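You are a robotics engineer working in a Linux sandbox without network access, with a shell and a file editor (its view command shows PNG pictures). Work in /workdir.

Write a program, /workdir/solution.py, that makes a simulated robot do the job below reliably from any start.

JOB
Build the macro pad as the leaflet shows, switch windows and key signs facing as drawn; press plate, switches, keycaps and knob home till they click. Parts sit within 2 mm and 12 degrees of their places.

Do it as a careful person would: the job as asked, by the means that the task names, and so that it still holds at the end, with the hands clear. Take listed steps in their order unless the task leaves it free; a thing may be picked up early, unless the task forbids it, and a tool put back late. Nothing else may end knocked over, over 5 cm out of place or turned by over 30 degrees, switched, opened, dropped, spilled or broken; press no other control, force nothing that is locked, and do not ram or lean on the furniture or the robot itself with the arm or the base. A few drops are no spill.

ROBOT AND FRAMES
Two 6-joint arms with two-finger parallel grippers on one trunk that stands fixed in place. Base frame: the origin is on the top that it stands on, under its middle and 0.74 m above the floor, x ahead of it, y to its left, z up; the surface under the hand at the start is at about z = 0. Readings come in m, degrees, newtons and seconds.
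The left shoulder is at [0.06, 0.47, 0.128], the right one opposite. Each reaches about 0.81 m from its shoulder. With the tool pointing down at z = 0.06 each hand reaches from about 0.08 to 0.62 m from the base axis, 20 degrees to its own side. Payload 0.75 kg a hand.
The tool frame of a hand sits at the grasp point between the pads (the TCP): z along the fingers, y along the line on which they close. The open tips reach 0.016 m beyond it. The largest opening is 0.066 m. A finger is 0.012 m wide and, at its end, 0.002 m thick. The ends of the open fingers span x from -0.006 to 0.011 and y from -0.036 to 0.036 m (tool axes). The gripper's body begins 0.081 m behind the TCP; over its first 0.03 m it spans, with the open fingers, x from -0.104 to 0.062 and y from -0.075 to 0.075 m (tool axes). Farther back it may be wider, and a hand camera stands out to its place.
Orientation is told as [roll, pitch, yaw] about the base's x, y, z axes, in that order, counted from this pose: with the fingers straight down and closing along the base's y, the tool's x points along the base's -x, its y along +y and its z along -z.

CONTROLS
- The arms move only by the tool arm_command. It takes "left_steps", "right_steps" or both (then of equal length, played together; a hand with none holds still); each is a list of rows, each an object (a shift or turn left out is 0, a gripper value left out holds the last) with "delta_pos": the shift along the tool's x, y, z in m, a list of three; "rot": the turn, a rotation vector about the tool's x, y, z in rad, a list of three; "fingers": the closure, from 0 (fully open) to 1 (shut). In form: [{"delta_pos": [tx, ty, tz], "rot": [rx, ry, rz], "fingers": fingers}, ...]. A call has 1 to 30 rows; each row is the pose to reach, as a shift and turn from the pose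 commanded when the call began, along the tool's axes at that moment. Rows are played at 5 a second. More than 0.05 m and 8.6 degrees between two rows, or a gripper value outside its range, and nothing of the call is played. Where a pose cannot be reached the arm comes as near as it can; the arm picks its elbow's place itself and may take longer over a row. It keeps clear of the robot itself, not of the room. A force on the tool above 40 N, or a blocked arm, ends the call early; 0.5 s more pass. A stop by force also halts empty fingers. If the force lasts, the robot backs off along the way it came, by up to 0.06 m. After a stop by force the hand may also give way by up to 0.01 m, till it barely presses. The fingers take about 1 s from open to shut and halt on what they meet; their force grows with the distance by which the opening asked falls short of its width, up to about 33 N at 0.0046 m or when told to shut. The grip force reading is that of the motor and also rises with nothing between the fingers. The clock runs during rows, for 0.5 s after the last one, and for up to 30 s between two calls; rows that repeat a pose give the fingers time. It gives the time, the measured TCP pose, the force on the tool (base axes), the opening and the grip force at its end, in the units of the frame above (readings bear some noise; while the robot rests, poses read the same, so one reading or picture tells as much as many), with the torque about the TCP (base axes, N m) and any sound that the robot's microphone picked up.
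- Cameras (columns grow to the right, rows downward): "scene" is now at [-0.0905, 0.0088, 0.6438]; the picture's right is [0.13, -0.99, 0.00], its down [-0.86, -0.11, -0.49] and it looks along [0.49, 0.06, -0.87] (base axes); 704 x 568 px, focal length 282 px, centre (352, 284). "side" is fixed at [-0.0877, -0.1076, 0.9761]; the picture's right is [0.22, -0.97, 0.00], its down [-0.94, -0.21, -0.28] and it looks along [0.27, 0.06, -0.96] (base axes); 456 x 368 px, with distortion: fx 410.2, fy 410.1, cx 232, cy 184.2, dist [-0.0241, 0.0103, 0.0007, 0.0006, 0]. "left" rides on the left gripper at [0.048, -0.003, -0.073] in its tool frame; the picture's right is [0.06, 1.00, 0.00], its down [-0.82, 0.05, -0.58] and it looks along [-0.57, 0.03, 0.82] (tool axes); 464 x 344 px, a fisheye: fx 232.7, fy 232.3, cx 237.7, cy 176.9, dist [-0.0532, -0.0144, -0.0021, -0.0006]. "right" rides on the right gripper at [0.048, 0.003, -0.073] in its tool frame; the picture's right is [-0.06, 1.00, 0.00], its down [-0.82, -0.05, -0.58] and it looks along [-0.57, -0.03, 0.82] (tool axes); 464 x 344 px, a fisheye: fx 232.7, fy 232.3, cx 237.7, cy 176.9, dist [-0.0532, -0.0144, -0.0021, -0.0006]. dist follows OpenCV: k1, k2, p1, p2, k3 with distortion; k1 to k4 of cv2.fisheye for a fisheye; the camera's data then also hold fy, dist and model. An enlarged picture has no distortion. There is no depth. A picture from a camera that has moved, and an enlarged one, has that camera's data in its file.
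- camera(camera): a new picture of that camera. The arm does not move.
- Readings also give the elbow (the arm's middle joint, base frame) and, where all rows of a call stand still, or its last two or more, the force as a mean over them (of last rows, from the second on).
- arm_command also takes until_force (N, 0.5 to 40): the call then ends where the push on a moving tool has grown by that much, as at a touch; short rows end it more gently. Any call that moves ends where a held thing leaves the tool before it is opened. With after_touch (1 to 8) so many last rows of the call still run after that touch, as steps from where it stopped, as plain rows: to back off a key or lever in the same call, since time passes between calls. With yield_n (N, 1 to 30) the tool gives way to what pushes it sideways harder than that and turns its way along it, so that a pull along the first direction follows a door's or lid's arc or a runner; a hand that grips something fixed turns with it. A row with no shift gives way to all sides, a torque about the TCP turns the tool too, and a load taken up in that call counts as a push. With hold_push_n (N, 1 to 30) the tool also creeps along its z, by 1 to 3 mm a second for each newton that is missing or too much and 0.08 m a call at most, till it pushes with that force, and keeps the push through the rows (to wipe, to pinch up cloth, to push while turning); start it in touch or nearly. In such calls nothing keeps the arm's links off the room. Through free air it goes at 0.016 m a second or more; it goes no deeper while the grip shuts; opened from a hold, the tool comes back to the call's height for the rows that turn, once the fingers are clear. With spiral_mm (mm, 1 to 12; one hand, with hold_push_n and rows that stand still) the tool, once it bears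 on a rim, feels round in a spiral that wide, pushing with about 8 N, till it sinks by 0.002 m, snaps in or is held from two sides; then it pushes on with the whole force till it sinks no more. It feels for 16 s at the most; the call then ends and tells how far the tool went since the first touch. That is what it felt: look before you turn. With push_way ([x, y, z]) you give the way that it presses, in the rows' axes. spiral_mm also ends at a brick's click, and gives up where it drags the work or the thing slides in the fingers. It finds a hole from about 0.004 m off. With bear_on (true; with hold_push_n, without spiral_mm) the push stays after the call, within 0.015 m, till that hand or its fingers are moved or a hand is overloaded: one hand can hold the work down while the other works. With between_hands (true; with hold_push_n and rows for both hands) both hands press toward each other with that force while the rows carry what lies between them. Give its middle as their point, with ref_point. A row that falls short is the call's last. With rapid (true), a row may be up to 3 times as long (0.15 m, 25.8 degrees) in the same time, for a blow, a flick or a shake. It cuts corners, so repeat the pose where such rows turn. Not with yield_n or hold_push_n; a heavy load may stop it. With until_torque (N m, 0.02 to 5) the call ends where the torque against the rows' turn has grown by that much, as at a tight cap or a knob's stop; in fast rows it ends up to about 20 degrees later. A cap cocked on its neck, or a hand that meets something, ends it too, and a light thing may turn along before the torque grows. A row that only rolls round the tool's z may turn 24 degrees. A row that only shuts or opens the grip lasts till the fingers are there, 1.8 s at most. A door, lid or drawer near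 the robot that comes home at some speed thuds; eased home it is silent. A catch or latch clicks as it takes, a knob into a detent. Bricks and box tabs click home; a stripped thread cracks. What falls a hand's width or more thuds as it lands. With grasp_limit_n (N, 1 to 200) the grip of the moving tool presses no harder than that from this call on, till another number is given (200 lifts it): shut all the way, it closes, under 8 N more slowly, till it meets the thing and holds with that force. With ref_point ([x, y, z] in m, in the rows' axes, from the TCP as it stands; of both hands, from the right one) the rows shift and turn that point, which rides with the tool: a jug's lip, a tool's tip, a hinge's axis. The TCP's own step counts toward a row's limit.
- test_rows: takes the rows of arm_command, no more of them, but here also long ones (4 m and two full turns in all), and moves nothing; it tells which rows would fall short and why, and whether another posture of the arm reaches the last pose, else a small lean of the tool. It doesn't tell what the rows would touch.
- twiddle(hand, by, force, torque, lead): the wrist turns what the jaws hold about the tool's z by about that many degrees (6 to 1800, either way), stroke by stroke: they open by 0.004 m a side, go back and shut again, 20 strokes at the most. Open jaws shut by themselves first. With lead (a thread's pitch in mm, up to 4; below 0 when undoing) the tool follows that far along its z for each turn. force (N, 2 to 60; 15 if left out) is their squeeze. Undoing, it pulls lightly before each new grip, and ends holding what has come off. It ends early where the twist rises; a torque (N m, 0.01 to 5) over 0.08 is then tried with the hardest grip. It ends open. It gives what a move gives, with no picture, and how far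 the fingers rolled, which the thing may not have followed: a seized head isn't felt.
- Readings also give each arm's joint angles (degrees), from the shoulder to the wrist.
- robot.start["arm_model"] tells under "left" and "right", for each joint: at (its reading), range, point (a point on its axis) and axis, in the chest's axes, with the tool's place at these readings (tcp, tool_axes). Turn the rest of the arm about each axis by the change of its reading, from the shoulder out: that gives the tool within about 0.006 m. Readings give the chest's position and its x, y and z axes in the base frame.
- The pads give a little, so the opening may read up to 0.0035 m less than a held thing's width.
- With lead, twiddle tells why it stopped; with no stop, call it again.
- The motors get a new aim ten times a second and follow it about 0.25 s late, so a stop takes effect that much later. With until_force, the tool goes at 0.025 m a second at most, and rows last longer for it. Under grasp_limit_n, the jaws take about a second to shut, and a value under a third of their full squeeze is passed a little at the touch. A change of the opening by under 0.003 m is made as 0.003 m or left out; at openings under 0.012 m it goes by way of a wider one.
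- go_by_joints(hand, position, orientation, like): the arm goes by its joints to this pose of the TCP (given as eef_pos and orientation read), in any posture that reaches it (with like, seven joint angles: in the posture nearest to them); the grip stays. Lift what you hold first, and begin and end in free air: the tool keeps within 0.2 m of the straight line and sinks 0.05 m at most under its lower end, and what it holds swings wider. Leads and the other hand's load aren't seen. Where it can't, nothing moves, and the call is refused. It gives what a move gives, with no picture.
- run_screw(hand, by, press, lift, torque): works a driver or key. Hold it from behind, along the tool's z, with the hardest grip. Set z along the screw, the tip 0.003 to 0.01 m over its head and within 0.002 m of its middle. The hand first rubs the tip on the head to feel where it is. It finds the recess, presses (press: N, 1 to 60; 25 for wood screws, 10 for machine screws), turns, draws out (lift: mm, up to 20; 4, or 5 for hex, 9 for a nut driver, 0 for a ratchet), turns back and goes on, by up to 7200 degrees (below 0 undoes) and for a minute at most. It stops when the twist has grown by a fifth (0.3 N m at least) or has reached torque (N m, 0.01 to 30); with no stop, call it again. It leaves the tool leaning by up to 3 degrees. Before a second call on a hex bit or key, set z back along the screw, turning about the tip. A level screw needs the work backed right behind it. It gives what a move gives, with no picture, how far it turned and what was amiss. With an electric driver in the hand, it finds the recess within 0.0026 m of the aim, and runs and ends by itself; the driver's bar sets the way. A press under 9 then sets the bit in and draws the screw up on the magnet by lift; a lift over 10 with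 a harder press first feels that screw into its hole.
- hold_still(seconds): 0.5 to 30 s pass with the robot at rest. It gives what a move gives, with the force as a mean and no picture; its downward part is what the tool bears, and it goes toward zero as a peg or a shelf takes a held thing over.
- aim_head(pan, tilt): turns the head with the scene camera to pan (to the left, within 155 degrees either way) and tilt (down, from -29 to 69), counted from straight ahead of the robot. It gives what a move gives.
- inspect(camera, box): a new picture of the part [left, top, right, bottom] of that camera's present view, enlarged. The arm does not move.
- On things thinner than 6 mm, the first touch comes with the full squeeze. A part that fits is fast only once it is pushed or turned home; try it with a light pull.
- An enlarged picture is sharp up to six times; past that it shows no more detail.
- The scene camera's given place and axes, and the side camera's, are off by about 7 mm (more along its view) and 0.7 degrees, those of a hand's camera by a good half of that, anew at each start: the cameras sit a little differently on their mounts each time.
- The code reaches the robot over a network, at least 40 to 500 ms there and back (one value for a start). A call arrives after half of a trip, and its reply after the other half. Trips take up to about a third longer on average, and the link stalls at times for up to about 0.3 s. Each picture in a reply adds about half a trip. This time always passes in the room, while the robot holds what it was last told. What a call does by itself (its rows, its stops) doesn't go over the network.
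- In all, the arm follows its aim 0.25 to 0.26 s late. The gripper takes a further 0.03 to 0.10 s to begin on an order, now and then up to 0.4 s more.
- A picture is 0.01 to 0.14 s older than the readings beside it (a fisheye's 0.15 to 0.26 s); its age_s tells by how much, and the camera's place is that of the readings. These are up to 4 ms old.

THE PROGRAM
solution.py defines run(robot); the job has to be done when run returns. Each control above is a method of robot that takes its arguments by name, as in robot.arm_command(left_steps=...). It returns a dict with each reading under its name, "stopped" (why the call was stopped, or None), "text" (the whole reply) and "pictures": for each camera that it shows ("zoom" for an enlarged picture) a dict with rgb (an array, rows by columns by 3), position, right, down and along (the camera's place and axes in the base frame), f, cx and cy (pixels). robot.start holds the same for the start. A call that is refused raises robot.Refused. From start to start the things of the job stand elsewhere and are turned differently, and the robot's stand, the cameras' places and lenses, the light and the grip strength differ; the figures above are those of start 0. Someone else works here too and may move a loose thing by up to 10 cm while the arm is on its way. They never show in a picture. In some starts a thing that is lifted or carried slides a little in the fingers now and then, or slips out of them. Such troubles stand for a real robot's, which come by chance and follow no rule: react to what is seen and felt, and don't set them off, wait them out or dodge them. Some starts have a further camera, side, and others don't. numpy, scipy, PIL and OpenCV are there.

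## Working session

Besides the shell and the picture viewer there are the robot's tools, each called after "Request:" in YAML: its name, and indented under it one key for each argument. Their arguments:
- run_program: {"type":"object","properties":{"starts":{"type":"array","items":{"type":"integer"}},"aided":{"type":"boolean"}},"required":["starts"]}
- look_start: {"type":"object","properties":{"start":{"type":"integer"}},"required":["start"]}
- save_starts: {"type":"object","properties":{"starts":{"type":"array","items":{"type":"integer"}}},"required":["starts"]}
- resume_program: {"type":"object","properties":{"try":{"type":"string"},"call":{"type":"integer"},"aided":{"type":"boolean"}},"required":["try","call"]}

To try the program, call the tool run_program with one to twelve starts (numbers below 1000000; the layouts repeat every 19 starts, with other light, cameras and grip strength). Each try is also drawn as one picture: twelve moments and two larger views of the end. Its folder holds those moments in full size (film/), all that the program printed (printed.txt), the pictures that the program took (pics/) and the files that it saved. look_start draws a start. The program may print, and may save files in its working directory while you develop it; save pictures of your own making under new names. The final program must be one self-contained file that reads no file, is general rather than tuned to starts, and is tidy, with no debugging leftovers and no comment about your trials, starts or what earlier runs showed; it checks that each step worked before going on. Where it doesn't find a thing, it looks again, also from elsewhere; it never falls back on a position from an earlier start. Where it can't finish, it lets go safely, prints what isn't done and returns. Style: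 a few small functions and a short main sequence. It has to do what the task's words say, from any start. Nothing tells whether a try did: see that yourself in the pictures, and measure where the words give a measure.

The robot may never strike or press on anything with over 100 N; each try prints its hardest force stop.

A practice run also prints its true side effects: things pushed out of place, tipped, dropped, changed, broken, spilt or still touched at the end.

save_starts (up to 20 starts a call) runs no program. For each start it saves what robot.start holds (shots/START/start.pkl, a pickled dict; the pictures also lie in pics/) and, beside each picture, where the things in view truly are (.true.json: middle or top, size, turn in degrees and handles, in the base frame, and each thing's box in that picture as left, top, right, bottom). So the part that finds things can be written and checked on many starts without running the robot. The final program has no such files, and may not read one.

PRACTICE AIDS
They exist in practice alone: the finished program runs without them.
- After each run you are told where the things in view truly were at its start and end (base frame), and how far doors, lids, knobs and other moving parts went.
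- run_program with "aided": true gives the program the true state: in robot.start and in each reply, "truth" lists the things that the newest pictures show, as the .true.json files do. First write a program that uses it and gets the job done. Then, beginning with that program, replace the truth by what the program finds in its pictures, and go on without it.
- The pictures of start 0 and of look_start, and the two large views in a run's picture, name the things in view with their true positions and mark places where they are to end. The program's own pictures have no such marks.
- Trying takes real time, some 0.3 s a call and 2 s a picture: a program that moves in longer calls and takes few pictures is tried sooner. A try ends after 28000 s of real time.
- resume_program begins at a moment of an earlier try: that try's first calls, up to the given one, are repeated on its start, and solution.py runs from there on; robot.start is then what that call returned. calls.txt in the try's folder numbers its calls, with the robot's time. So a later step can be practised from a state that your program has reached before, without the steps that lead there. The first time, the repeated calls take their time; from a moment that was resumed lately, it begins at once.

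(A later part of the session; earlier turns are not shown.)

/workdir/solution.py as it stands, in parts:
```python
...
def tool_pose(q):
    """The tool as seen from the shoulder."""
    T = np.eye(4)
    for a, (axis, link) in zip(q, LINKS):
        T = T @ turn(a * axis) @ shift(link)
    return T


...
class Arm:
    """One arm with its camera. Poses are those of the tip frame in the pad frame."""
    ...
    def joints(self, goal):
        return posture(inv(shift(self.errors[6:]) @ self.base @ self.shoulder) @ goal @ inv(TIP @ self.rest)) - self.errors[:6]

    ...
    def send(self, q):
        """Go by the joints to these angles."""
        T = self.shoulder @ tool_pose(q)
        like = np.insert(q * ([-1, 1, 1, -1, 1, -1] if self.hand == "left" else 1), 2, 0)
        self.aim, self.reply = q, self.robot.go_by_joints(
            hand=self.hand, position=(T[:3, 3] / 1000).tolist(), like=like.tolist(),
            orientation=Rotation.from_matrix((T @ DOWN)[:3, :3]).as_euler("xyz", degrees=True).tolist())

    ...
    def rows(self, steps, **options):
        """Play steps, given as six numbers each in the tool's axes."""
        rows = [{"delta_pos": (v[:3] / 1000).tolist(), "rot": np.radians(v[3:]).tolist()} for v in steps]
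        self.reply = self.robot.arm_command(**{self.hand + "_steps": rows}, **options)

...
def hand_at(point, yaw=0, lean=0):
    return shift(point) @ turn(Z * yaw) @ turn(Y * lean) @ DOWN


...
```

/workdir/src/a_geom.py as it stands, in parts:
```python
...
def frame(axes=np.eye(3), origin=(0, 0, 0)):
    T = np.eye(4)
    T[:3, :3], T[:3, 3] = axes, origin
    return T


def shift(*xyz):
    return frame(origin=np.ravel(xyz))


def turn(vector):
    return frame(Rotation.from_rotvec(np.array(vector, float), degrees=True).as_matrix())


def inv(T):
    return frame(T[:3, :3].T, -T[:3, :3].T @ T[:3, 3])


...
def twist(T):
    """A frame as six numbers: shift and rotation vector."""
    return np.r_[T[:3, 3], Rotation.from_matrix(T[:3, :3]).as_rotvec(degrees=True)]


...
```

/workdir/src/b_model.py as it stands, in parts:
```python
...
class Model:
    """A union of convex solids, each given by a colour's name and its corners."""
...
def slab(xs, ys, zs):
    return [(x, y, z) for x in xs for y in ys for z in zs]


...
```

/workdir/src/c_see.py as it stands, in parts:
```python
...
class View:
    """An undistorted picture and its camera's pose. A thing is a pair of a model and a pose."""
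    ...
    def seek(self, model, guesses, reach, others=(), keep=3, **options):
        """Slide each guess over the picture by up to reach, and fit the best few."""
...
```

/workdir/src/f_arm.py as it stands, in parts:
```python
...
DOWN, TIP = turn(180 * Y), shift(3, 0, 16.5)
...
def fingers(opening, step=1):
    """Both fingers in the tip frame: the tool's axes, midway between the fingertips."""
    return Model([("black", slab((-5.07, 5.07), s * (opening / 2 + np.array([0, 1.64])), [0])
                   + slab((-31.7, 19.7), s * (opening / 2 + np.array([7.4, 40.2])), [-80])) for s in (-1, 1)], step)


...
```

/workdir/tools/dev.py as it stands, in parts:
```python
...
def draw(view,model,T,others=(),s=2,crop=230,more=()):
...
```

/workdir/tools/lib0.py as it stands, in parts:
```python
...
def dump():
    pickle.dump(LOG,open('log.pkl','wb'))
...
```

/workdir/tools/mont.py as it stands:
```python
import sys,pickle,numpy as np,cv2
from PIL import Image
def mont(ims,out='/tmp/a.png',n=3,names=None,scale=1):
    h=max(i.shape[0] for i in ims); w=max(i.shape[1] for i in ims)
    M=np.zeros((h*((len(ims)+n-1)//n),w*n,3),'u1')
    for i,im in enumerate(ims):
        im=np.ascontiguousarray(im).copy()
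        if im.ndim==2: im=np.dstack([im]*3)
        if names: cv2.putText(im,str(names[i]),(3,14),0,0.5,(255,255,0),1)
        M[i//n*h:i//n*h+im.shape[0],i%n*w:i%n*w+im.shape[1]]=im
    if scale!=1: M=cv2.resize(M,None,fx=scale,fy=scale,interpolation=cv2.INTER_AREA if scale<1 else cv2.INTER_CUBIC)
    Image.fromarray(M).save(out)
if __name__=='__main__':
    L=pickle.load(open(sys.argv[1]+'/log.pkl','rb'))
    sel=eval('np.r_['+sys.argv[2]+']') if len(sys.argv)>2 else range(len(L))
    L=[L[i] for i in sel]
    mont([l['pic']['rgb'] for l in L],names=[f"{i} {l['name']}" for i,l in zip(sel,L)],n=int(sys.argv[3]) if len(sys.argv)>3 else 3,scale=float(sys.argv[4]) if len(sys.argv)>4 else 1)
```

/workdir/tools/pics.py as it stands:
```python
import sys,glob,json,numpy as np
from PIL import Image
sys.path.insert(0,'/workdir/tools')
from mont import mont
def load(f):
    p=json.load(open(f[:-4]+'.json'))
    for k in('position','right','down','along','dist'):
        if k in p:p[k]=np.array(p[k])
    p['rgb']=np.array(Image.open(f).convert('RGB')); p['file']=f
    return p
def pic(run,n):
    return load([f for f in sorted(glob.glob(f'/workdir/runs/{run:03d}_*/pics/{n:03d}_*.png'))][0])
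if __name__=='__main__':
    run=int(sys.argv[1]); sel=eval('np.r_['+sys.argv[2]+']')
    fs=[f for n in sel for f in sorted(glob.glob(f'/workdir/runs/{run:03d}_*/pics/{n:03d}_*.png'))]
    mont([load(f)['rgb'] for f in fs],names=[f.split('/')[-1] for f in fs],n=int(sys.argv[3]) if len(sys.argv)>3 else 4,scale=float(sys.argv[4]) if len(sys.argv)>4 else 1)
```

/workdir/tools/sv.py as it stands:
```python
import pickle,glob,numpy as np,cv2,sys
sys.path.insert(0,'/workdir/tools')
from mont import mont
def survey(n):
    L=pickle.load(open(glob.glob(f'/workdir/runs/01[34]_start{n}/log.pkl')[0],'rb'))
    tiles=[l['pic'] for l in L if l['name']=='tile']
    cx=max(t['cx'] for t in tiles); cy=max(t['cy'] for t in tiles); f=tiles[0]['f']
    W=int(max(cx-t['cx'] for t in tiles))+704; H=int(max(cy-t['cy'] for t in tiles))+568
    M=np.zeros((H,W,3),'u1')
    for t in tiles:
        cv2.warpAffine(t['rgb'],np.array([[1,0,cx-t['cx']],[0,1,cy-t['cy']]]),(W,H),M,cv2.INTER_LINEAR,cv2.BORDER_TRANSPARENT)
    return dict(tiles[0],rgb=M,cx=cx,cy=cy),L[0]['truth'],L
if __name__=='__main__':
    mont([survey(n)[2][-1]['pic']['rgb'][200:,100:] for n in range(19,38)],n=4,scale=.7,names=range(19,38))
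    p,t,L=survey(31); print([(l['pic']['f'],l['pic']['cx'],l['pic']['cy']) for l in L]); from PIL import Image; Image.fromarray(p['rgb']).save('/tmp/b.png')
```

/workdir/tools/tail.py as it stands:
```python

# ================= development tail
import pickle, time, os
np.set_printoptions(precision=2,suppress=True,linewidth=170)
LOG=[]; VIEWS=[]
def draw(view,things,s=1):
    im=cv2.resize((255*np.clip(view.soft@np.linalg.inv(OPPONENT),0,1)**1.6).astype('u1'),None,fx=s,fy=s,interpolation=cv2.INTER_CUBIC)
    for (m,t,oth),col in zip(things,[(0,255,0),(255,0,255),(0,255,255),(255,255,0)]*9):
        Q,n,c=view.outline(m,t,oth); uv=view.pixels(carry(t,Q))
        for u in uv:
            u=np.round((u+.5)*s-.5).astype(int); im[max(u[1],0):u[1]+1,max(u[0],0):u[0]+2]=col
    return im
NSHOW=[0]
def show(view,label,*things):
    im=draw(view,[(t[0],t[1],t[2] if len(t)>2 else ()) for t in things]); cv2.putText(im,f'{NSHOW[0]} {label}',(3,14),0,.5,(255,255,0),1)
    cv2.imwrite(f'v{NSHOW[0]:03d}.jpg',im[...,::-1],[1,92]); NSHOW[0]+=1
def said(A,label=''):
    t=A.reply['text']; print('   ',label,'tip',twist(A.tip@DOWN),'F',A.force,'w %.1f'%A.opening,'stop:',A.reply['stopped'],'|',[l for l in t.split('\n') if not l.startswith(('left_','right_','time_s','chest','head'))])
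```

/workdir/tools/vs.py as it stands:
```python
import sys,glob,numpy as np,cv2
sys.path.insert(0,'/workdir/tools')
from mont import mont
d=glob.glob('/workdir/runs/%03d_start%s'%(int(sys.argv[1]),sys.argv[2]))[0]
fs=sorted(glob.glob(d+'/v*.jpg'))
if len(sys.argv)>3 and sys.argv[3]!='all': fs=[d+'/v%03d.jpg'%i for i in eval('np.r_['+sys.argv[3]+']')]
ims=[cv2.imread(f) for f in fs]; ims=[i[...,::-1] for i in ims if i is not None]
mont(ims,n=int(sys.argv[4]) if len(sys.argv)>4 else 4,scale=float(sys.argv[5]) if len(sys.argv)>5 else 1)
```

View /workdir/start0/pics/000_scene.png

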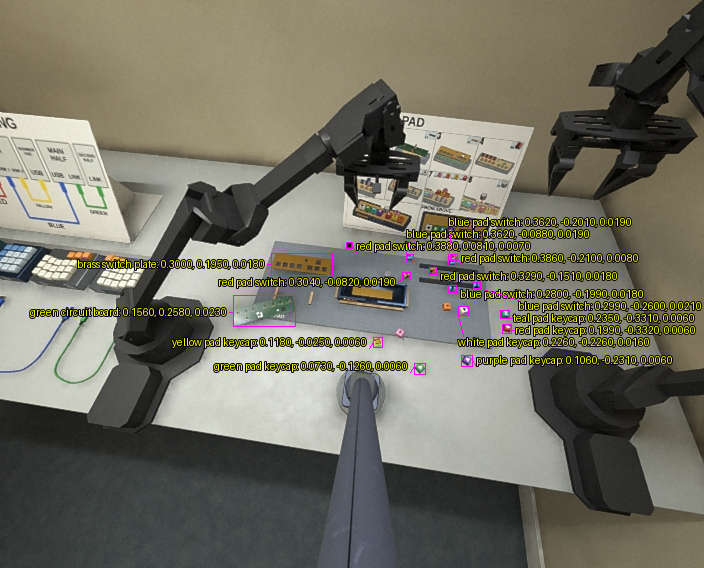

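View /tmp/a.png

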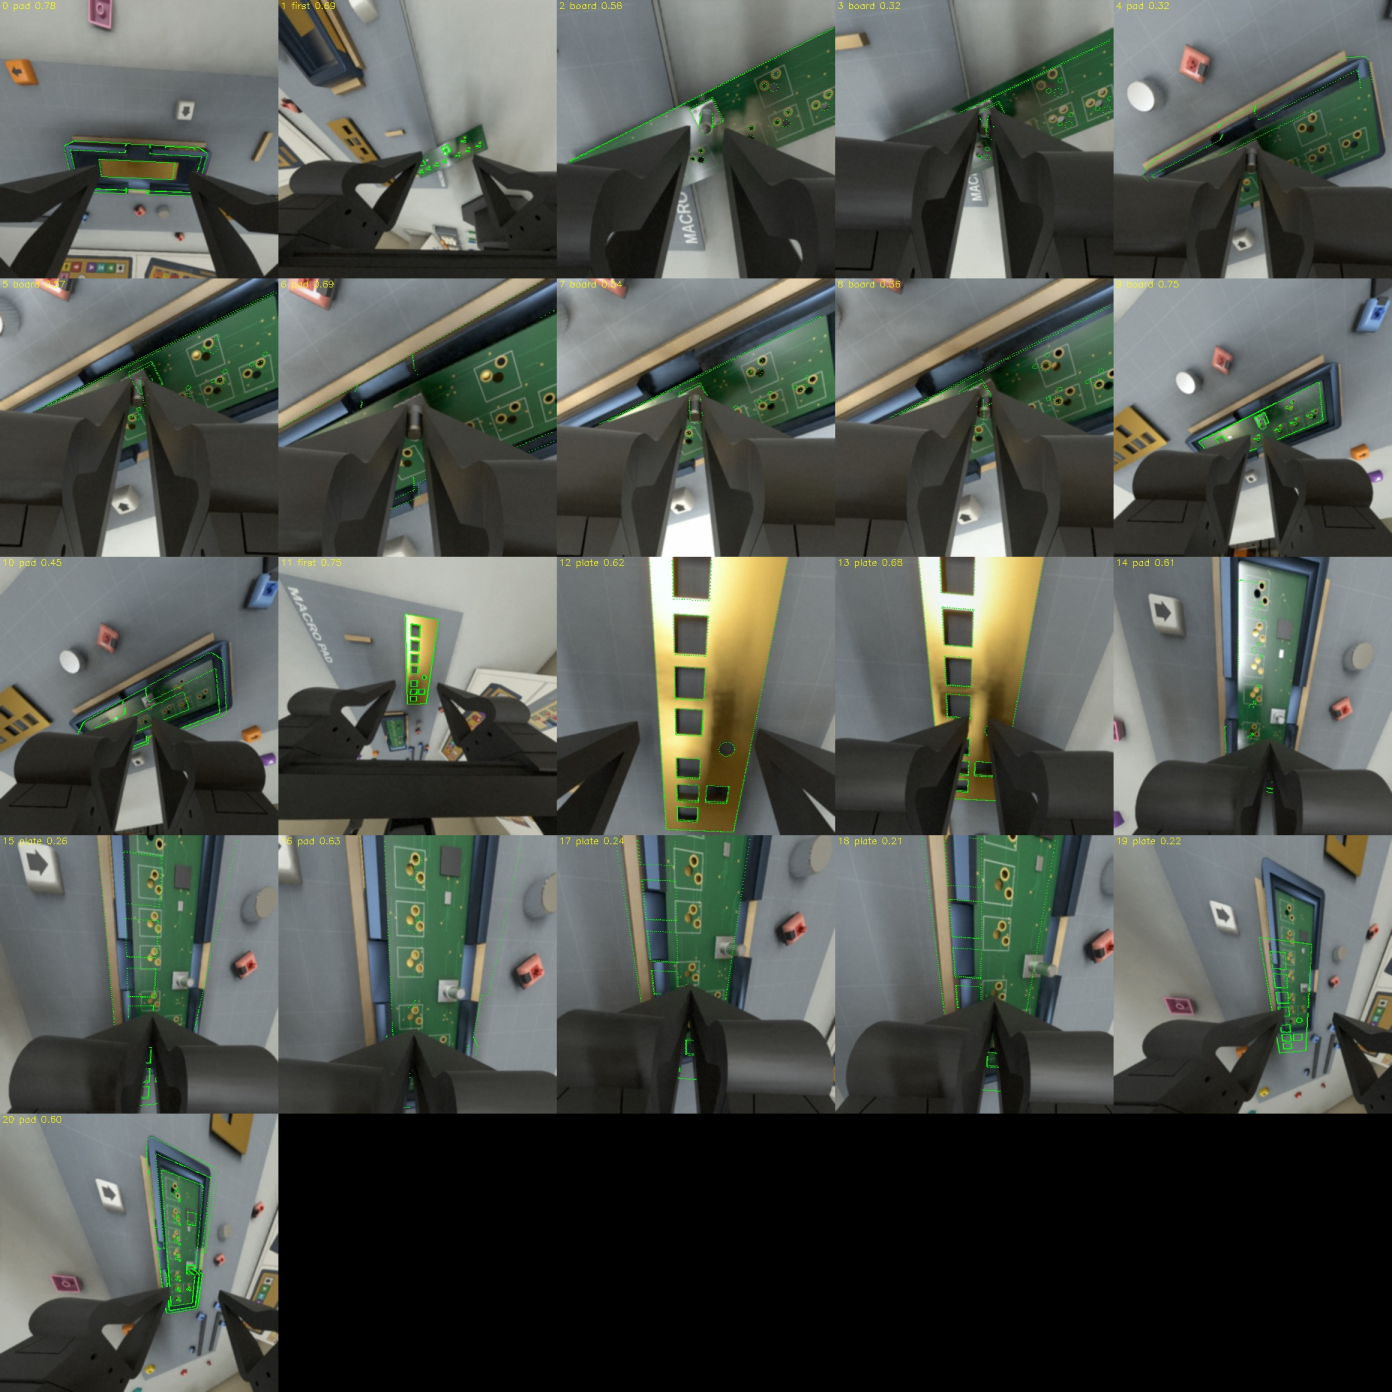

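```bash
cd /workdir; cat > /tmp/e.py <<'EOF'
def run(robot):
    import os
    print(os.getcwd(), os.path.exists('/workdir/src/a_geom.py'), os.cpu_count())
    A=Arm(robot,'left'); out={}
    A.base=inv(shift(240,50,29.5)@turn(-90*Z))
    q0=A.joints(hand_at((0,0,60),0)); print(q0, A.joints(hand_at((0,0,60),180)))
    def by_rows(aim):
        step=twist(inv(tool_pose(A.aim))@tool_pose(aim)); A.rows([step]); A.aim=aim
    for mode,go in (('joints',A.send),('rows',by_rows)):
        A.send(q0); A.send(q0); L=[]
        for j in range(6):
            seq=np.r_[np.arange(0,2.01,.25),np.arange(1.75,-1.01,-.25),np.arange(-.75,.01,.25)]
            for s in seq:
                aim=q0+s*np.eye(6)[j]; go(aim); L.append((j,s,A.q-q0,A.force,A.reply['time_s']))
        out[mode]=L
    pickle.dump(out,open('sysid.pkl','wb'))
EOF
cat src/*.py tools/tail.py /tmp/e.py > solution.py
```

```text
(no output)
```

Request:
run_program:
  starts: [1]

```text
start 1: the program ran to its end; ended at 276 s after 304 calls; force stops 0; side effects: none; picture: runs/017_start1/film.png
truly, at the start (base frame, m): green circuit board middle [0.178, 0.251, 0.02], turned -161.0 degrees; brass switch plate middle [0.35, 0.245, 0.018], turned -90.0 degrees; red pad switch middle [0.361, 0.052, 0.019], turned -53.0 degrees; red pad switch middle [0.434, 0.133, 0.009], turned -47.0 degrees; red pad switch middle [0.41, -0.068, 0.019], turned -98.0 degrees; red pad switch middle [0.405, -0.308, 0.008], turned 7.0 degrees; blue pad switch middle [0.41, -0.105, 0.019], turned 162.0 degrees; blue pad switch middle [0.334, -0.063, 0.019], turned 62.0 degrees; blue pad switch middle [0.378, -0.043, 0.019], turned 152.0 degrees; blue pad switch middle [0.321, -0.172, 0.017], turned -10.0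 degrees; white pad keycap middle [0.222, 0.097, 0.016], turned -90.0 degrees; green pad keycap middle [0.17, -0.143, 0.006], turned -78.0 degrees; teal pad keycap middle [0.162, -0.286, 0.006], turned -145.0 degrees; purple pad keycap middle [0.122, -0.094, 0.006], turned -178.0 degrees; red pad keycap middle [0.301, -0.298, 0.006], turned -131.0 degrees; yellow pad keycap middle [0.21, -0.19, 0.016], turned -159.0 degrees
truly, at the end (base frame, m): green circuit board middle [0.178, 0.251, 0.02], turned -161.0 degrees; brass switch plate middle [0.35, 0.245, 0.018], turned -90.0 degrees; red pad switch middle [0.361, 0.052, 0.019], turned -53.0 degrees; red pad switch middle [0.434, 0.133, 0.009], turned -47.0 degrees; red pad switch middle [0.41, -0.068, 0.019], turned -98.0 degrees; red pad switch middle [0.405, -0.308, 0.008], turned 7.0 degrees; blue pad switch middle [0.41, -0.105, 0.019], turned 162.0 degrees; blue pad switch middle [0.334, -0.063, 0.019], turned 62.0 degrees; blue pad switch middle [0.378, -0.043, 0.019], turned 152.0 degrees; blue pad switch middle [0.321, -0.172, 0.017], turned -10.0 degrees; white pad keycap middle [0.222, 0.097, 0.016], turned -90.0 degrees; green pad keycap middle [0.17, -0.143, 0.006], turned -78.0 degrees; teal pad keycap middle [0.162, -0.286, 0.006], turned -145.0 degrees; purple pad keycap middle [0.122, -0.094, 0.006], turned -178.0 degrees; red pad keycap middle [0.301, -0.298, 0.006], turned -131.0 degrees; yellow pad keycap middle [0.21, -0.19, 0.016], turned -159.0 degrees
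/workdir/runs/017_start1 True 2
[-66.95  22.37  82.44  -0.    75.19  23.05] [ -66.65   21.32   84.09   -0.     74.58 -156.65]
```

```bash
cd /workdir; cat > /tmp/p.py <<'EOF'
import pickle,numpy as np
np.set_printoptions(precision=2,suppress=True,linewidth=200)
o=pickle.load(open('runs/017_start1/sysid.pkl','rb'))
for mode,L in o.items():
    print(mode)
    print('s ',np.array([l[1] for l in L if l[0]==0]))
    for j in range(6):
        d=np.array([l[2] for l in L if l[0]==j]); print(j,'',d[:,j], 'others',np.ptp(d,axis=0))
    print(np.diff([l[4] for l in L])[:10])
EOF
python3 /tmp/p.py; head -c 900 runs/017_start1/calls.txt
```

```text
joints
s  [ 0.    0.25  0.5   0.75  1.    1.25  1.5   1.75  2.    1.75  1.5   1.25  1.    0.75  0.5   0.25  0.   -0.25 -0.5  -0.75 -1.   -0.75 -0.5  -0.25  0.  ]
0  [-0.05 -0.02  0.43  0.62  0.81  1.07  1.22  1.53  1.81  1.82  1.67  1.46  1.21  0.97  0.65  0.36  0.14 -0.13 -0.33 -0.64 -0.86 -0.85 -0.68 -0.39 -0.11] others [2.68 0.33 0.31 0.18 0.39 0.48]
1  [0.56 0.57 0.72 0.89 1.19 1.49 1.73 1.89 2.01 2.1  2.1  2.1  2.1  2.08 2.09 2.09 1.72 1.68 1.28 1.25 1.03 1.06 0.95 0.92 0.93] others [0.16 1.54 0.27 0.3  0.52 0.27]
2  [ 0.43  0.46  0.87  1.12  1.19  1.25  1.54  1.7   2.21  2.23  2.15  2.11  1.98  1.67  1.11  0.8   0.45  0.43  0.45  0.04 -0.39 -0.44 -0.28 -0.04  0.26] others [0.08 0.16 2.67 0.29 0.69 0.31]
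3  [ 0.02  0.02  0.49  0.48  0.82  1.09  1.09  1.51  1.88  1.88  1.54  1.44  1.4   0.84  0.84  0.38  0.38 -0.18 -0.18 -0.74 -0.74 -0.74 -0.55 -0.41  0.01] others [0.06 0.12 0.24 2.61 0.4  0.43]
4  [ 0.03  0.03  0.02  0.57  0.57  1.33  1.33  1.26  1.77  1.89  1.84  1.83  1.12  0.91  0.93  0.83 -0.07 -0.08 -0.2  -0.17 -0.99 -1.01 -0.65 -0.58  0.27] others [0.07 0.11 0.19 0.32 2.9  0.54]
5  [ 0.19  0.2   0.56  0.59  0.95  0.96  1.25  1.55  1.55  1.55  1.55  1.26  1.26  0.87  0.57  0.56  0.17 -0.15 -0.15 -0.64 -0.93 -0.93 -0.73 -0.73 -0.44] others [0.04 0.1  0.2  0.07 0.3  2.48]
[0.9 0.9 0.9 0.9 0.9 0.9 0.9 1.  0.9 0.9]
rows
s  [ 0.    0.25  0.5   0.75  1.    1.25  1.5   1.75  2.    1.75  1.5   1.25  1.    0.75  0.5   0.25  0.   -0.25 -0.5  -0.75 -1.   -0.75 -0.5  -0.25  0.  ]
0  [-0.02 -0.01  0.27  0.53  0.77  0.97  1.23  1.58  1.81  1.82  1.77  1.36  1.2   0.98  0.74  0.55  0.28  0.09 -0.21 -0.36 -0.86 -0.8  -0.6  -0.34 -0.02] others [2.68 0.11 0.28 0.32 0.42 0.76]
1  [0.94 0.92 0.9  0.9  1.38 1.56 1.67 2.38 2.34 2.35 2.34 2.41 2.41 2.38 2.35 2.12 2.04 1.64 1.46 0.92 0.93 0.87 0.91 0.83 0.88] others [0.07 1.58 0.31 0.31 0.49 0.54]
2  [ 0.29  0.29  0.43  1.1   1.31  1.56  1.58  2.06  2.46  2.43  2.03  1.87  1.57  1.19  1.17  0.89  0.68  0.51  0.27  0.17 -0.09 -0.07 -0.07  0.18  0.09] others [0.1  0.1  2.55 0.33 0.7  0.38]
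3  [ 0.13  0.13  0.08  0.73  0.68  1.18  1.28  1.61  1.61  1.61  1.61  1.61  1.22  0.76  0.72  0.67  0.2   0.2  -0.35 -0.35 -0.92 -0.97 -0.55 -0.55 -0.18] others [0.1  0.08 0.41 2.58 0.3  0.37]
4  [ 0.1   0.1   0.46  0.55  0.54  0.97  0.96  1.61  1.61  1.73  1.87  1.79  1.44  1.4   0.43  0.42  0.12  0.1  -0.29 -0.55 -0.68 -0.67 -0.67 -0.7   0.02] others [0.07 0.11 0.28 0.33 2.57 0.24]
5  [-0.12  0.34  0.34  0.72  0.72  1.02  1.32  1.32  1.58  1.58  1.58  1.2   1.19  0.79  0.79  0.68  0.27 -0.02 -0.02 -0.41 -0.83 -0.83 -0.43 -0.43 -0.14] others [0.08 0.1  0.11 0.15 0.33 2.41]
[0.9 0.9 0.9 0.9 0.9 0.9 0.9 0.9 0.9 0.9]
1 1.8 s go_by_joints
2 2.7 s go_by_joints
3 3.6 s go_by_joints
4 4.5 s go_by_joints
5 5.4 s go_by_joints
6 6.3 s go_by_joints
7 7.2 s go_by_joints
8 8.1 s go_by_joints
9 9.0 s go_by_joints
10 9.9 s go_by_joints
11 10.9 s go_by_joints
12 11.8 s go_by_joints
13 12.7 s go_by_joints
14 13.6 s go_by_joints
15 14.5 s go_by_joints
16 15.4 s go_by_joints
17 16.3 s go_by_joints
18 17.2 s go_by_joints
19 18.1 s go_by_joints
20 19.1 s go_by_joints
21 19.9 s go_by_joints
22 20.8 s go_by_joints
23 21.7 s go_by_joints
24 22.6 s go_by_joints
25 23.5 s go_by_joints
26 24.4 s go_by_joints
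27 25.3 s go_by_joints
28 26.2 s go_by_joints
29 27.1 s go_by_joints
30 28.1 s go_by_joints
31 28.9 s go_by_joints
32 29.8 s go_by_joints
33 30.7 s go_by_joints
34 31.6 s go_by_joints
35 32.6 s go_by_joints
36 33.5 s go_by_joints
37 34.4 s go_by_joints
38 35.3 s go_by_joints
39 36.2 s go_by_joints
40 37.0 s go_by_joints
```

```bash
cd /workdir; cat > /tmp/p.py <<'EOF'
exec(open('tools/dev.py').read())
o=pickle.load(open('runs/017_start1/sysid.pkl','rb'))
q0=np.array([-66.95,22.37,82.44,0,75.19,23.05])
for mode,L in o.items():
    print(mode)
    for j in (5,0):
        d=np.array([l[2] for l in L if l[0]==j])
        print(np.c_[[l[1] for l in L if l[0]==j],d,[twist(inv(tool_pose(q0))@tool_pose(q0+x)) for x in d]][:16])
EOF
python3 /tmp/p.py
```

```text
joints
[[ 0.    0.01  0.8   0.42  0.06  0.17  0.19  2.9  -0.9   8.5   0.5   1.3   0.19]
 [ 0.25  0.02  0.82  0.38  0.06  0.19  0.2   2.8  -0.8   8.5   0.5   1.3   0.19]
 [ 0.5  -0.01  0.9   0.22  0.08  0.05  0.56  1.6  -0.5   8.3   0.39  1.1   0.6 ]
 [ 0.75 -0.    0.82  0.37  0.04 -0.11  0.59  1.7  -0.6   8.4   0.39  1.    0.6 ]
 [ 1.   -0.02  0.88  0.28  0.09  0.02  0.95  1.7  -0.6   8.4   0.39  1.1   1.  ]
 [ 1.25 -0.02  0.86  0.3   0.09  0.01  0.96  1.8  -0.6   8.4   0.39  1.1   1.  ]
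 [ 1.5  -0.02  0.86  0.3   0.09  0.    1.25  1.8  -0.6   8.4   0.39  1.1   1.3 ]
 [ 1.75 -0.02  0.86  0.3   0.1   0.    1.55  1.8  -0.6   8.4   0.38  1.11  1.6 ]
 [ 2.   -0.02  0.86  0.3   0.1   0.    1.55  1.8  -0.6   8.4   0.38  1.11  1.6 ]
 [ 1.75 -0.02  0.84  0.33  0.1  -0.01  1.55  1.9  -0.6   8.4   0.38  1.11  1.6 ]
 [ 1.5  -0.02  0.84  0.32  0.1   0.01  1.55  1.9  -0.6   8.3   0.38  1.11  1.6 ]
 [ 1.25 -0.01  0.84  0.32  0.09  0.01  1.26  1.9  -0.6   8.3   0.39  1.1   1.3 ]
 [ 1.   -0.01  0.84  0.32  0.09  0.01  1.26  1.9  -0.6   8.3   0.39  1.1   1.3 ]
 [ 0.75 -0.01  0.82  0.35  0.08  0.    0.87  2.   -0.6   8.3   0.39  1.1   0.9 ]
 [ 0.5  -0.    0.82  0.35  0.08  0.    0.57  2.   -0.6   8.3   0.39  1.1   0.6 ]
 [ 0.25 -0.02  0.81  0.36  0.08 -0.    0.56  2.   -0.7   8.3   0.39  1.1   0.6 ]]
[[ 0.   -0.05  0.24  0.25  0.1   0.01 -0.38  1.2  -0.6   3.2   0.1   0.5  -0.3 ]
 [ 0.25 -0.02  0.31  0.26  0.05  0.06 -0.23  1.5  -0.6   3.8   0.2   0.6  -0.2 ]
 [ 0.5   0.43  0.38  0.36 -0.    0.03  0.03  3.2   2.4   4.8   0.3   0.7  -0.4 ]
 [ 0.75  0.62  0.46  0.28  0.04  0.11  0.01  3.8   3.9   5.1   0.3   0.8  -0.6 ]
 [ 1.    0.81  0.47  0.35 -0.04 -0.14  0.02  3.8   5.3   5.5   0.3   0.6  -0.8 ]
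 [ 1.25  1.07  0.46  0.46 -0.04 -0.25 -0.02  4.8   7.1   6.    0.31  0.6  -1.1 ]
 [ 1.5   1.22  0.46  0.5   0.09 -0.24 -0.11  5.7   8.5   6.2   0.21  0.7  -1.3 ]
 [ 1.75  1.53  0.44  0.49  0.13 -0.12 -0.11  7.1  10.7   6.    0.21  0.8  -1.6 ]
 [ 2.    1.81  0.5   0.4   0.14 -0.08  0.07  7.8  12.9   6.    0.21  0.8  -1.7 ]
 [ 1.75  1.82  0.47  0.51  0.02  0.1  -0.09  8.7  12.1   6.3   0.42  0.99 -1.9 ]
 [ 1.5   1.67  0.53  0.4   0.02  0.14 -0.04  7.9  11.2   6.3   0.41  0.99 -1.7 ]
 [ 1.25  1.46  0.52  0.45  0.02  0.11 -0.05  7.3   9.6   6.4   0.41  0.99 -1.5 ]
 [ 1.    1.21  0.5   0.5   0.02  0.08  0.    6.6   7.8   6.5   0.41  1.   -1.2 ]
 [ 0.75  0.97  0.51  0.51  0.02  0.06 -0.04  5.8   6.    6.6   0.41  1.   -1.  ]
 [ 0.5   0.65  0.54  0.44  0.02  0.1  -0.06  4.6   3.8   6.5   0.41  1.   -0.7 ]
 [ 0.25  0.36  0.52  0.49  0.02  0.07 -0.05  3.8   1.6   6.6   0.4   1.   -0.4 ]]
rows
[[ 0.   -0.    0.89  0.26  0.06  0.02 -0.12  1.7  -0.5   8.4   0.4   1.1  -0.1 ]
 [ 0.25  0.04  0.91  0.22 -0.02  0.08  0.34  1.7  -0.5   8.4   0.5   1.1   0.3 ]
 [ 0.5   0.04  0.92  0.23 -0.02  0.06  0.34  1.7  -0.5   8.5   0.5   1.1   0.3 ]
 [ 0.75  0.03  0.89  0.27 -0.01  0.04  0.72  1.8  -0.6   8.5   0.49  1.1   0.7 ]
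 [ 1.    0.03  0.89  0.27 -0.01  0.04  0.72  1.8  -0.6   8.5   0.49  1.1   0.7 ]
 [ 1.25  0.02  0.9   0.28 -0.01  0.03  1.02  1.8  -0.6   8.6   0.49  1.1   1.  ]
 [ 1.5   0.02  0.88  0.31 -0.    0.02  1.32  1.9  -0.6   8.6   0.49  1.11  1.3 ]
 [ 1.75  0.02  0.89  0.32 -0.    0.    1.32  1.9  -0.6   8.7   0.49  1.11  1.3 ]
 [ 2.    0.    0.9   0.28  0.05  0.12  1.58  2.1  -0.7   8.6   0.48  1.21  1.59]
 [ 1.75  0.    0.9   0.28  0.05  0.12  1.58  2.1  -0.7   8.6   0.48  1.21  1.59]
 [ 1.5  -0.    0.87  0.31  0.05  0.12  1.58  2.2  -0.8   8.5   0.48  1.21  1.59]
 [ 1.25  0.01  0.88  0.3   0.04  0.12  1.2   2.2  -0.7   8.5   0.49  1.21  1.19]
 [ 1.    0.01  0.89  0.26  0.04  0.15  1.19  2.1  -0.7   8.4   0.49  1.21  1.19]
 [ 0.75  0.02  0.86  0.3   0.07  0.23  0.79  2.6  -0.7   8.4   0.49  1.3   0.79]
 [ 0.5   0.01  0.87  0.26  0.07  0.25  0.79  2.5  -0.7   8.3   0.49  1.3   0.79]
 [ 0.25  0.07  0.93  0.21 -0.06 -0.02  0.68  1.4  -0.2   8.5   0.49  1.    0.6 ]]
[[ 0.   -0.02  0.86  0.29  0.1   0.12 -0.45  2.1  -0.7   8.3   0.4   1.2  -0.4 ]
 [ 0.25 -0.01  0.86  0.28  0.1   0.12 -0.24  2.1  -0.6   8.3   0.4   1.2  -0.2 ]
 [ 0.5   0.27  0.86  0.3   0.1   0.1  -0.17  3.    1.4   8.4   0.4   1.2  -0.4 ]
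 [ 0.75  0.53  0.89  0.25  0.1   0.12 -0.1   3.7   3.4   8.4   0.41  1.2  -0.6 ]
 [ 1.    0.77  0.84  0.3   0.1   0.12 -0.06  4.7   5.1   8.2   0.41  1.2  -0.8 ]
 [ 1.25  0.97  0.89  0.24  0.1   0.13 -0.07  5.1   6.6   8.3   0.41  1.2  -1.  ]
 [ 1.5   1.23  0.9   0.17  0.14  0.27 -0.11  6.2   8.6   8.1   0.41  1.3  -1.3 ]
 [ 1.75  1.58  0.93  0.2   0.15  0.23 -0.07  7.3  11.1   8.4   0.42  1.29 -1.6 ]
 [ 2.    1.81  0.92  0.19  0.14  0.24 -0.13  8.1  12.8   8.3   0.42  1.29 -1.9 ]
 [ 1.75  1.82  0.91  0.23  0.14  0.22 -0.13  8.2  12.8   8.4   0.42  1.29 -1.9 ]
 [ 1.5   1.77  0.94  0.3   0.01  0.06  0.06  7.7  12.1   9.    0.52  1.19 -1.71]
 [ 1.25  1.36  0.86  0.45 -0.03 -0.11  0.16  6.4   9.    9.2   0.51  1.09 -1.2 ]
 [ 1.    1.2   0.9   0.36  0.01  0.04 -0.01  6.    7.9   9.    0.51  1.19 -1.21]
 [ 0.75  0.98  0.86  0.4   0.01  0.04 -0.03  5.4   6.2   8.9   0.51  1.2  -1.01]
 [ 0.5   0.74  0.9   0.36 -0.    0.26  0.04  5.2   4.2   9.    0.61  1.4  -0.71]
 [ 0.25  0.55  0.89  0.36 -0.08  0.09  0.16  3.9   2.8   8.9   0.6   1.2  -0.41]]
```

```bash
cd /workdir; ls runs/016_start1/pics | head -70 | tr '\n' ' '; cat tools/pics.py; cat runs/016_start1/pics/$(ls runs/016_start1/pics | grep json | tail -3 | head -1); python3 tools/vs.py 16 1 0,9,14,19,11,3 3 1
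```

```text
000_left.json 000_left.png 000_right.json 000_right.png 000_scene.json 000_scene.png 000_side.json 000_side.png 003_zoom.json 003_zoom.png 007_zoom.json 007_zoom.png 009_zoom.json 009_zoom.png 010_zoom.json 010_zoom.png 011_zoom.json 011_zoom.png 012_zoom.json 012_zoom.png 013_zoom.json 013_zoom.png 014_zoom.json 014_zoom.png 015_scene.json 015_scene.png 020_zoom.json 020_zoom.png 026_zoom.json 026_zoom.png 030_zoom.json 030_zoom.png 036_zoom.json 036_zoom.png 041_zoom.json 041_zoom.png 043_zoom.json 043_zoom.png 044_zoom.json 044_zoom.png 054_zoom.json 054_zoom.png 057_zoom.json 057_zoom.png 060_scene.json 060_scene.png 061_zoom.json 061_zoom.png 062_zoom.json 062_zoom.png 068_zoom.json 068_zoom.png 071_zoom.json 071_zoom.png 077_zoom.json 077_zoom.png 082_zoom.json 082_zoom.png 084_zoom.json 084_zoom.png 085_zoom.json 085_zoom.png 097_zoom.json 097_zoom.png 100_zoom.json 100_zoom.png 103_scene.json 103_scene.png 104_zoom.json 104_zoom.png import sys,glob,json,numpy as np
from PIL import Image
sys.path.insert(0,'/workdir/tools')
from mont import mont
def load(f):
    p=json.load(open(f[:-4]+'.json'))
    for k in('position','right','down','along','dist'):
        if k in p:p[k]=np.array(p[k])
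    p['rgb']=np.array(Image.open(f).convert('RGB')); p['file']=f
    return p
def pic(run,n):
    return load([f for f in sorted(glob.glob(f'/workdir/runs/{run:03d}_*/pics/{n:03d}_*.png'))][0])
if __name__=='__main__':
    run=int(sys.argv[1]); sel=eval('np.r_['+sys.argv[2]+']')
    fs=[f for n in sel for f in sorted(glob.glob(f'/workdir/runs/{run:03d}_*/pics/{n:03d}_*.png'))]
    mont([load(f)['rgb'] for f in fs],names=[f.split('/')[-1] for f in fs],n=int(sys.argv[3]) if len(sys.argv)>3 else 4,scale=float(sys.argv[4]) if len(sys.argv)>4 else 1)
{"position": [-0.0892, 0.0, 0.6445], "right": [0.0003, -1.0, 0.0], "down": [-0.8657, -0.0003, -0.5005], "along": [0.5005, 0.0002, -0.8657], "f": 318.3, "cx": 352.0, "cy": 284.0, "age_s": 0.048}
```

View /tmp/a.png

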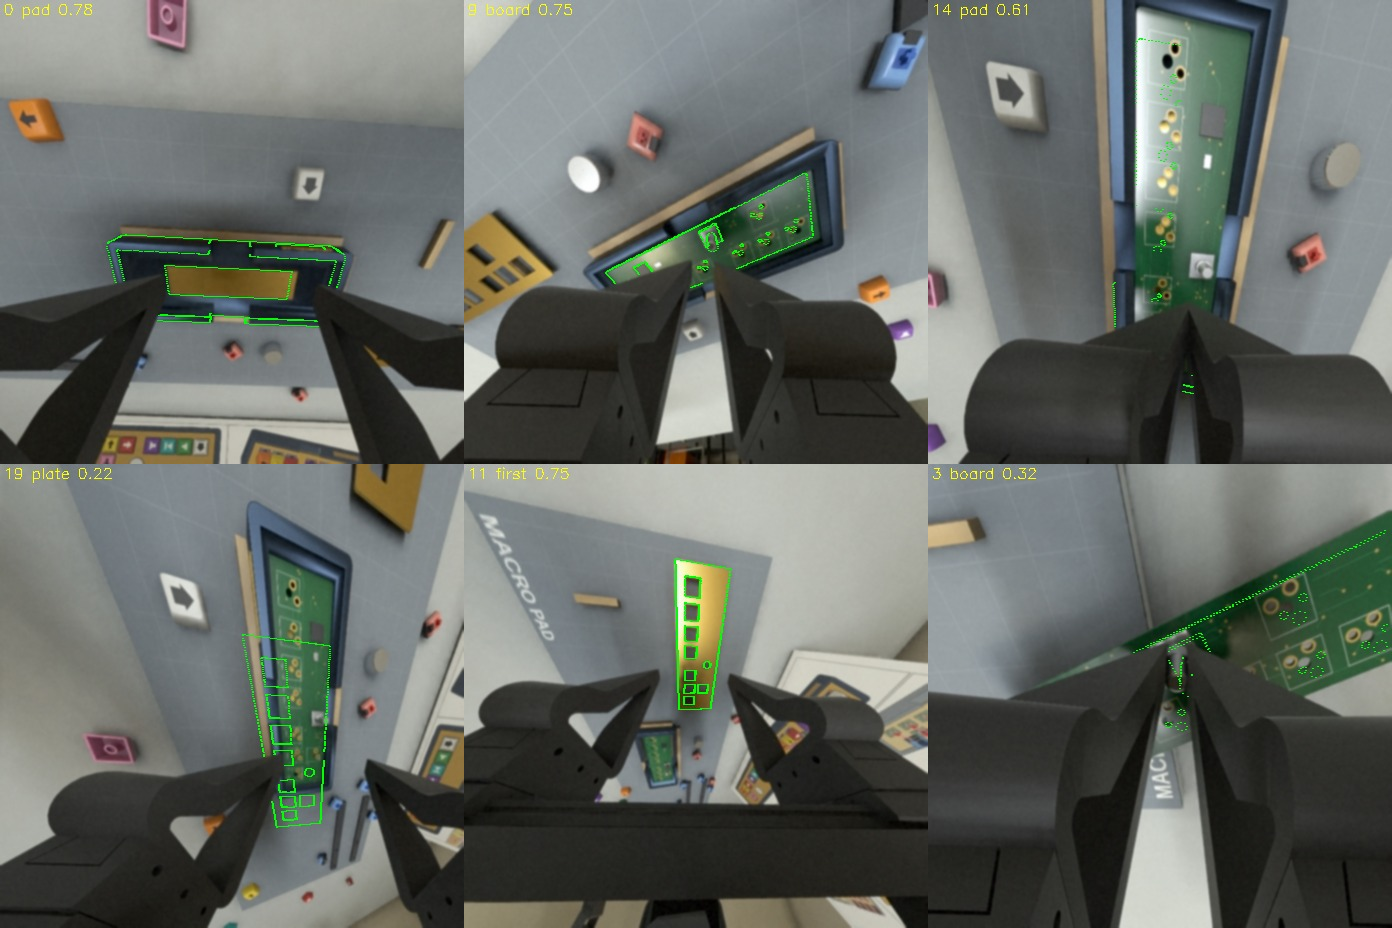

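```bash
cd /workdir; cat > /tmp/p.py <<'EOF'
exec(open('tools/dev.py').read())
eye=inv(TIP)@frame(Rotation.from_matrix(np.c_[[.06,1,0],[-.82,.05,-.58],[-.57,.03,.82]]).as_matrix(),(48,-3,-73))
v=View(pic(16,3),eye); seen,s=v.seek(fingers(66.),[np.eye(4)],10,reaches=(6,4,2,1,.5),slack=(5,.01)); eye=inv(seen)@eye; print(s,twist(seen))
ims=[]
for n,w in ((61,11.8),(82,0),(104,54.7),(68,66),(71,58),(36,5.7)):
    v=View(pic(16,n),eye)
    kn=Model([("black",slab((0,23),s*(w/2+np.array([10,36])),(-57,-80))) for s in(-1,1)],1)
    ims.append(draw(v,fingers(w),np.eye(4),s=1,crop=0,more=[(kn,np.eye(4))]))
mont(ims,n=3)
EOF
python3 /tmp/p.py
```

```text
0.9003553855477332 [ 0.88 -2.12  6.09 -0.    0.    0.  ]
```

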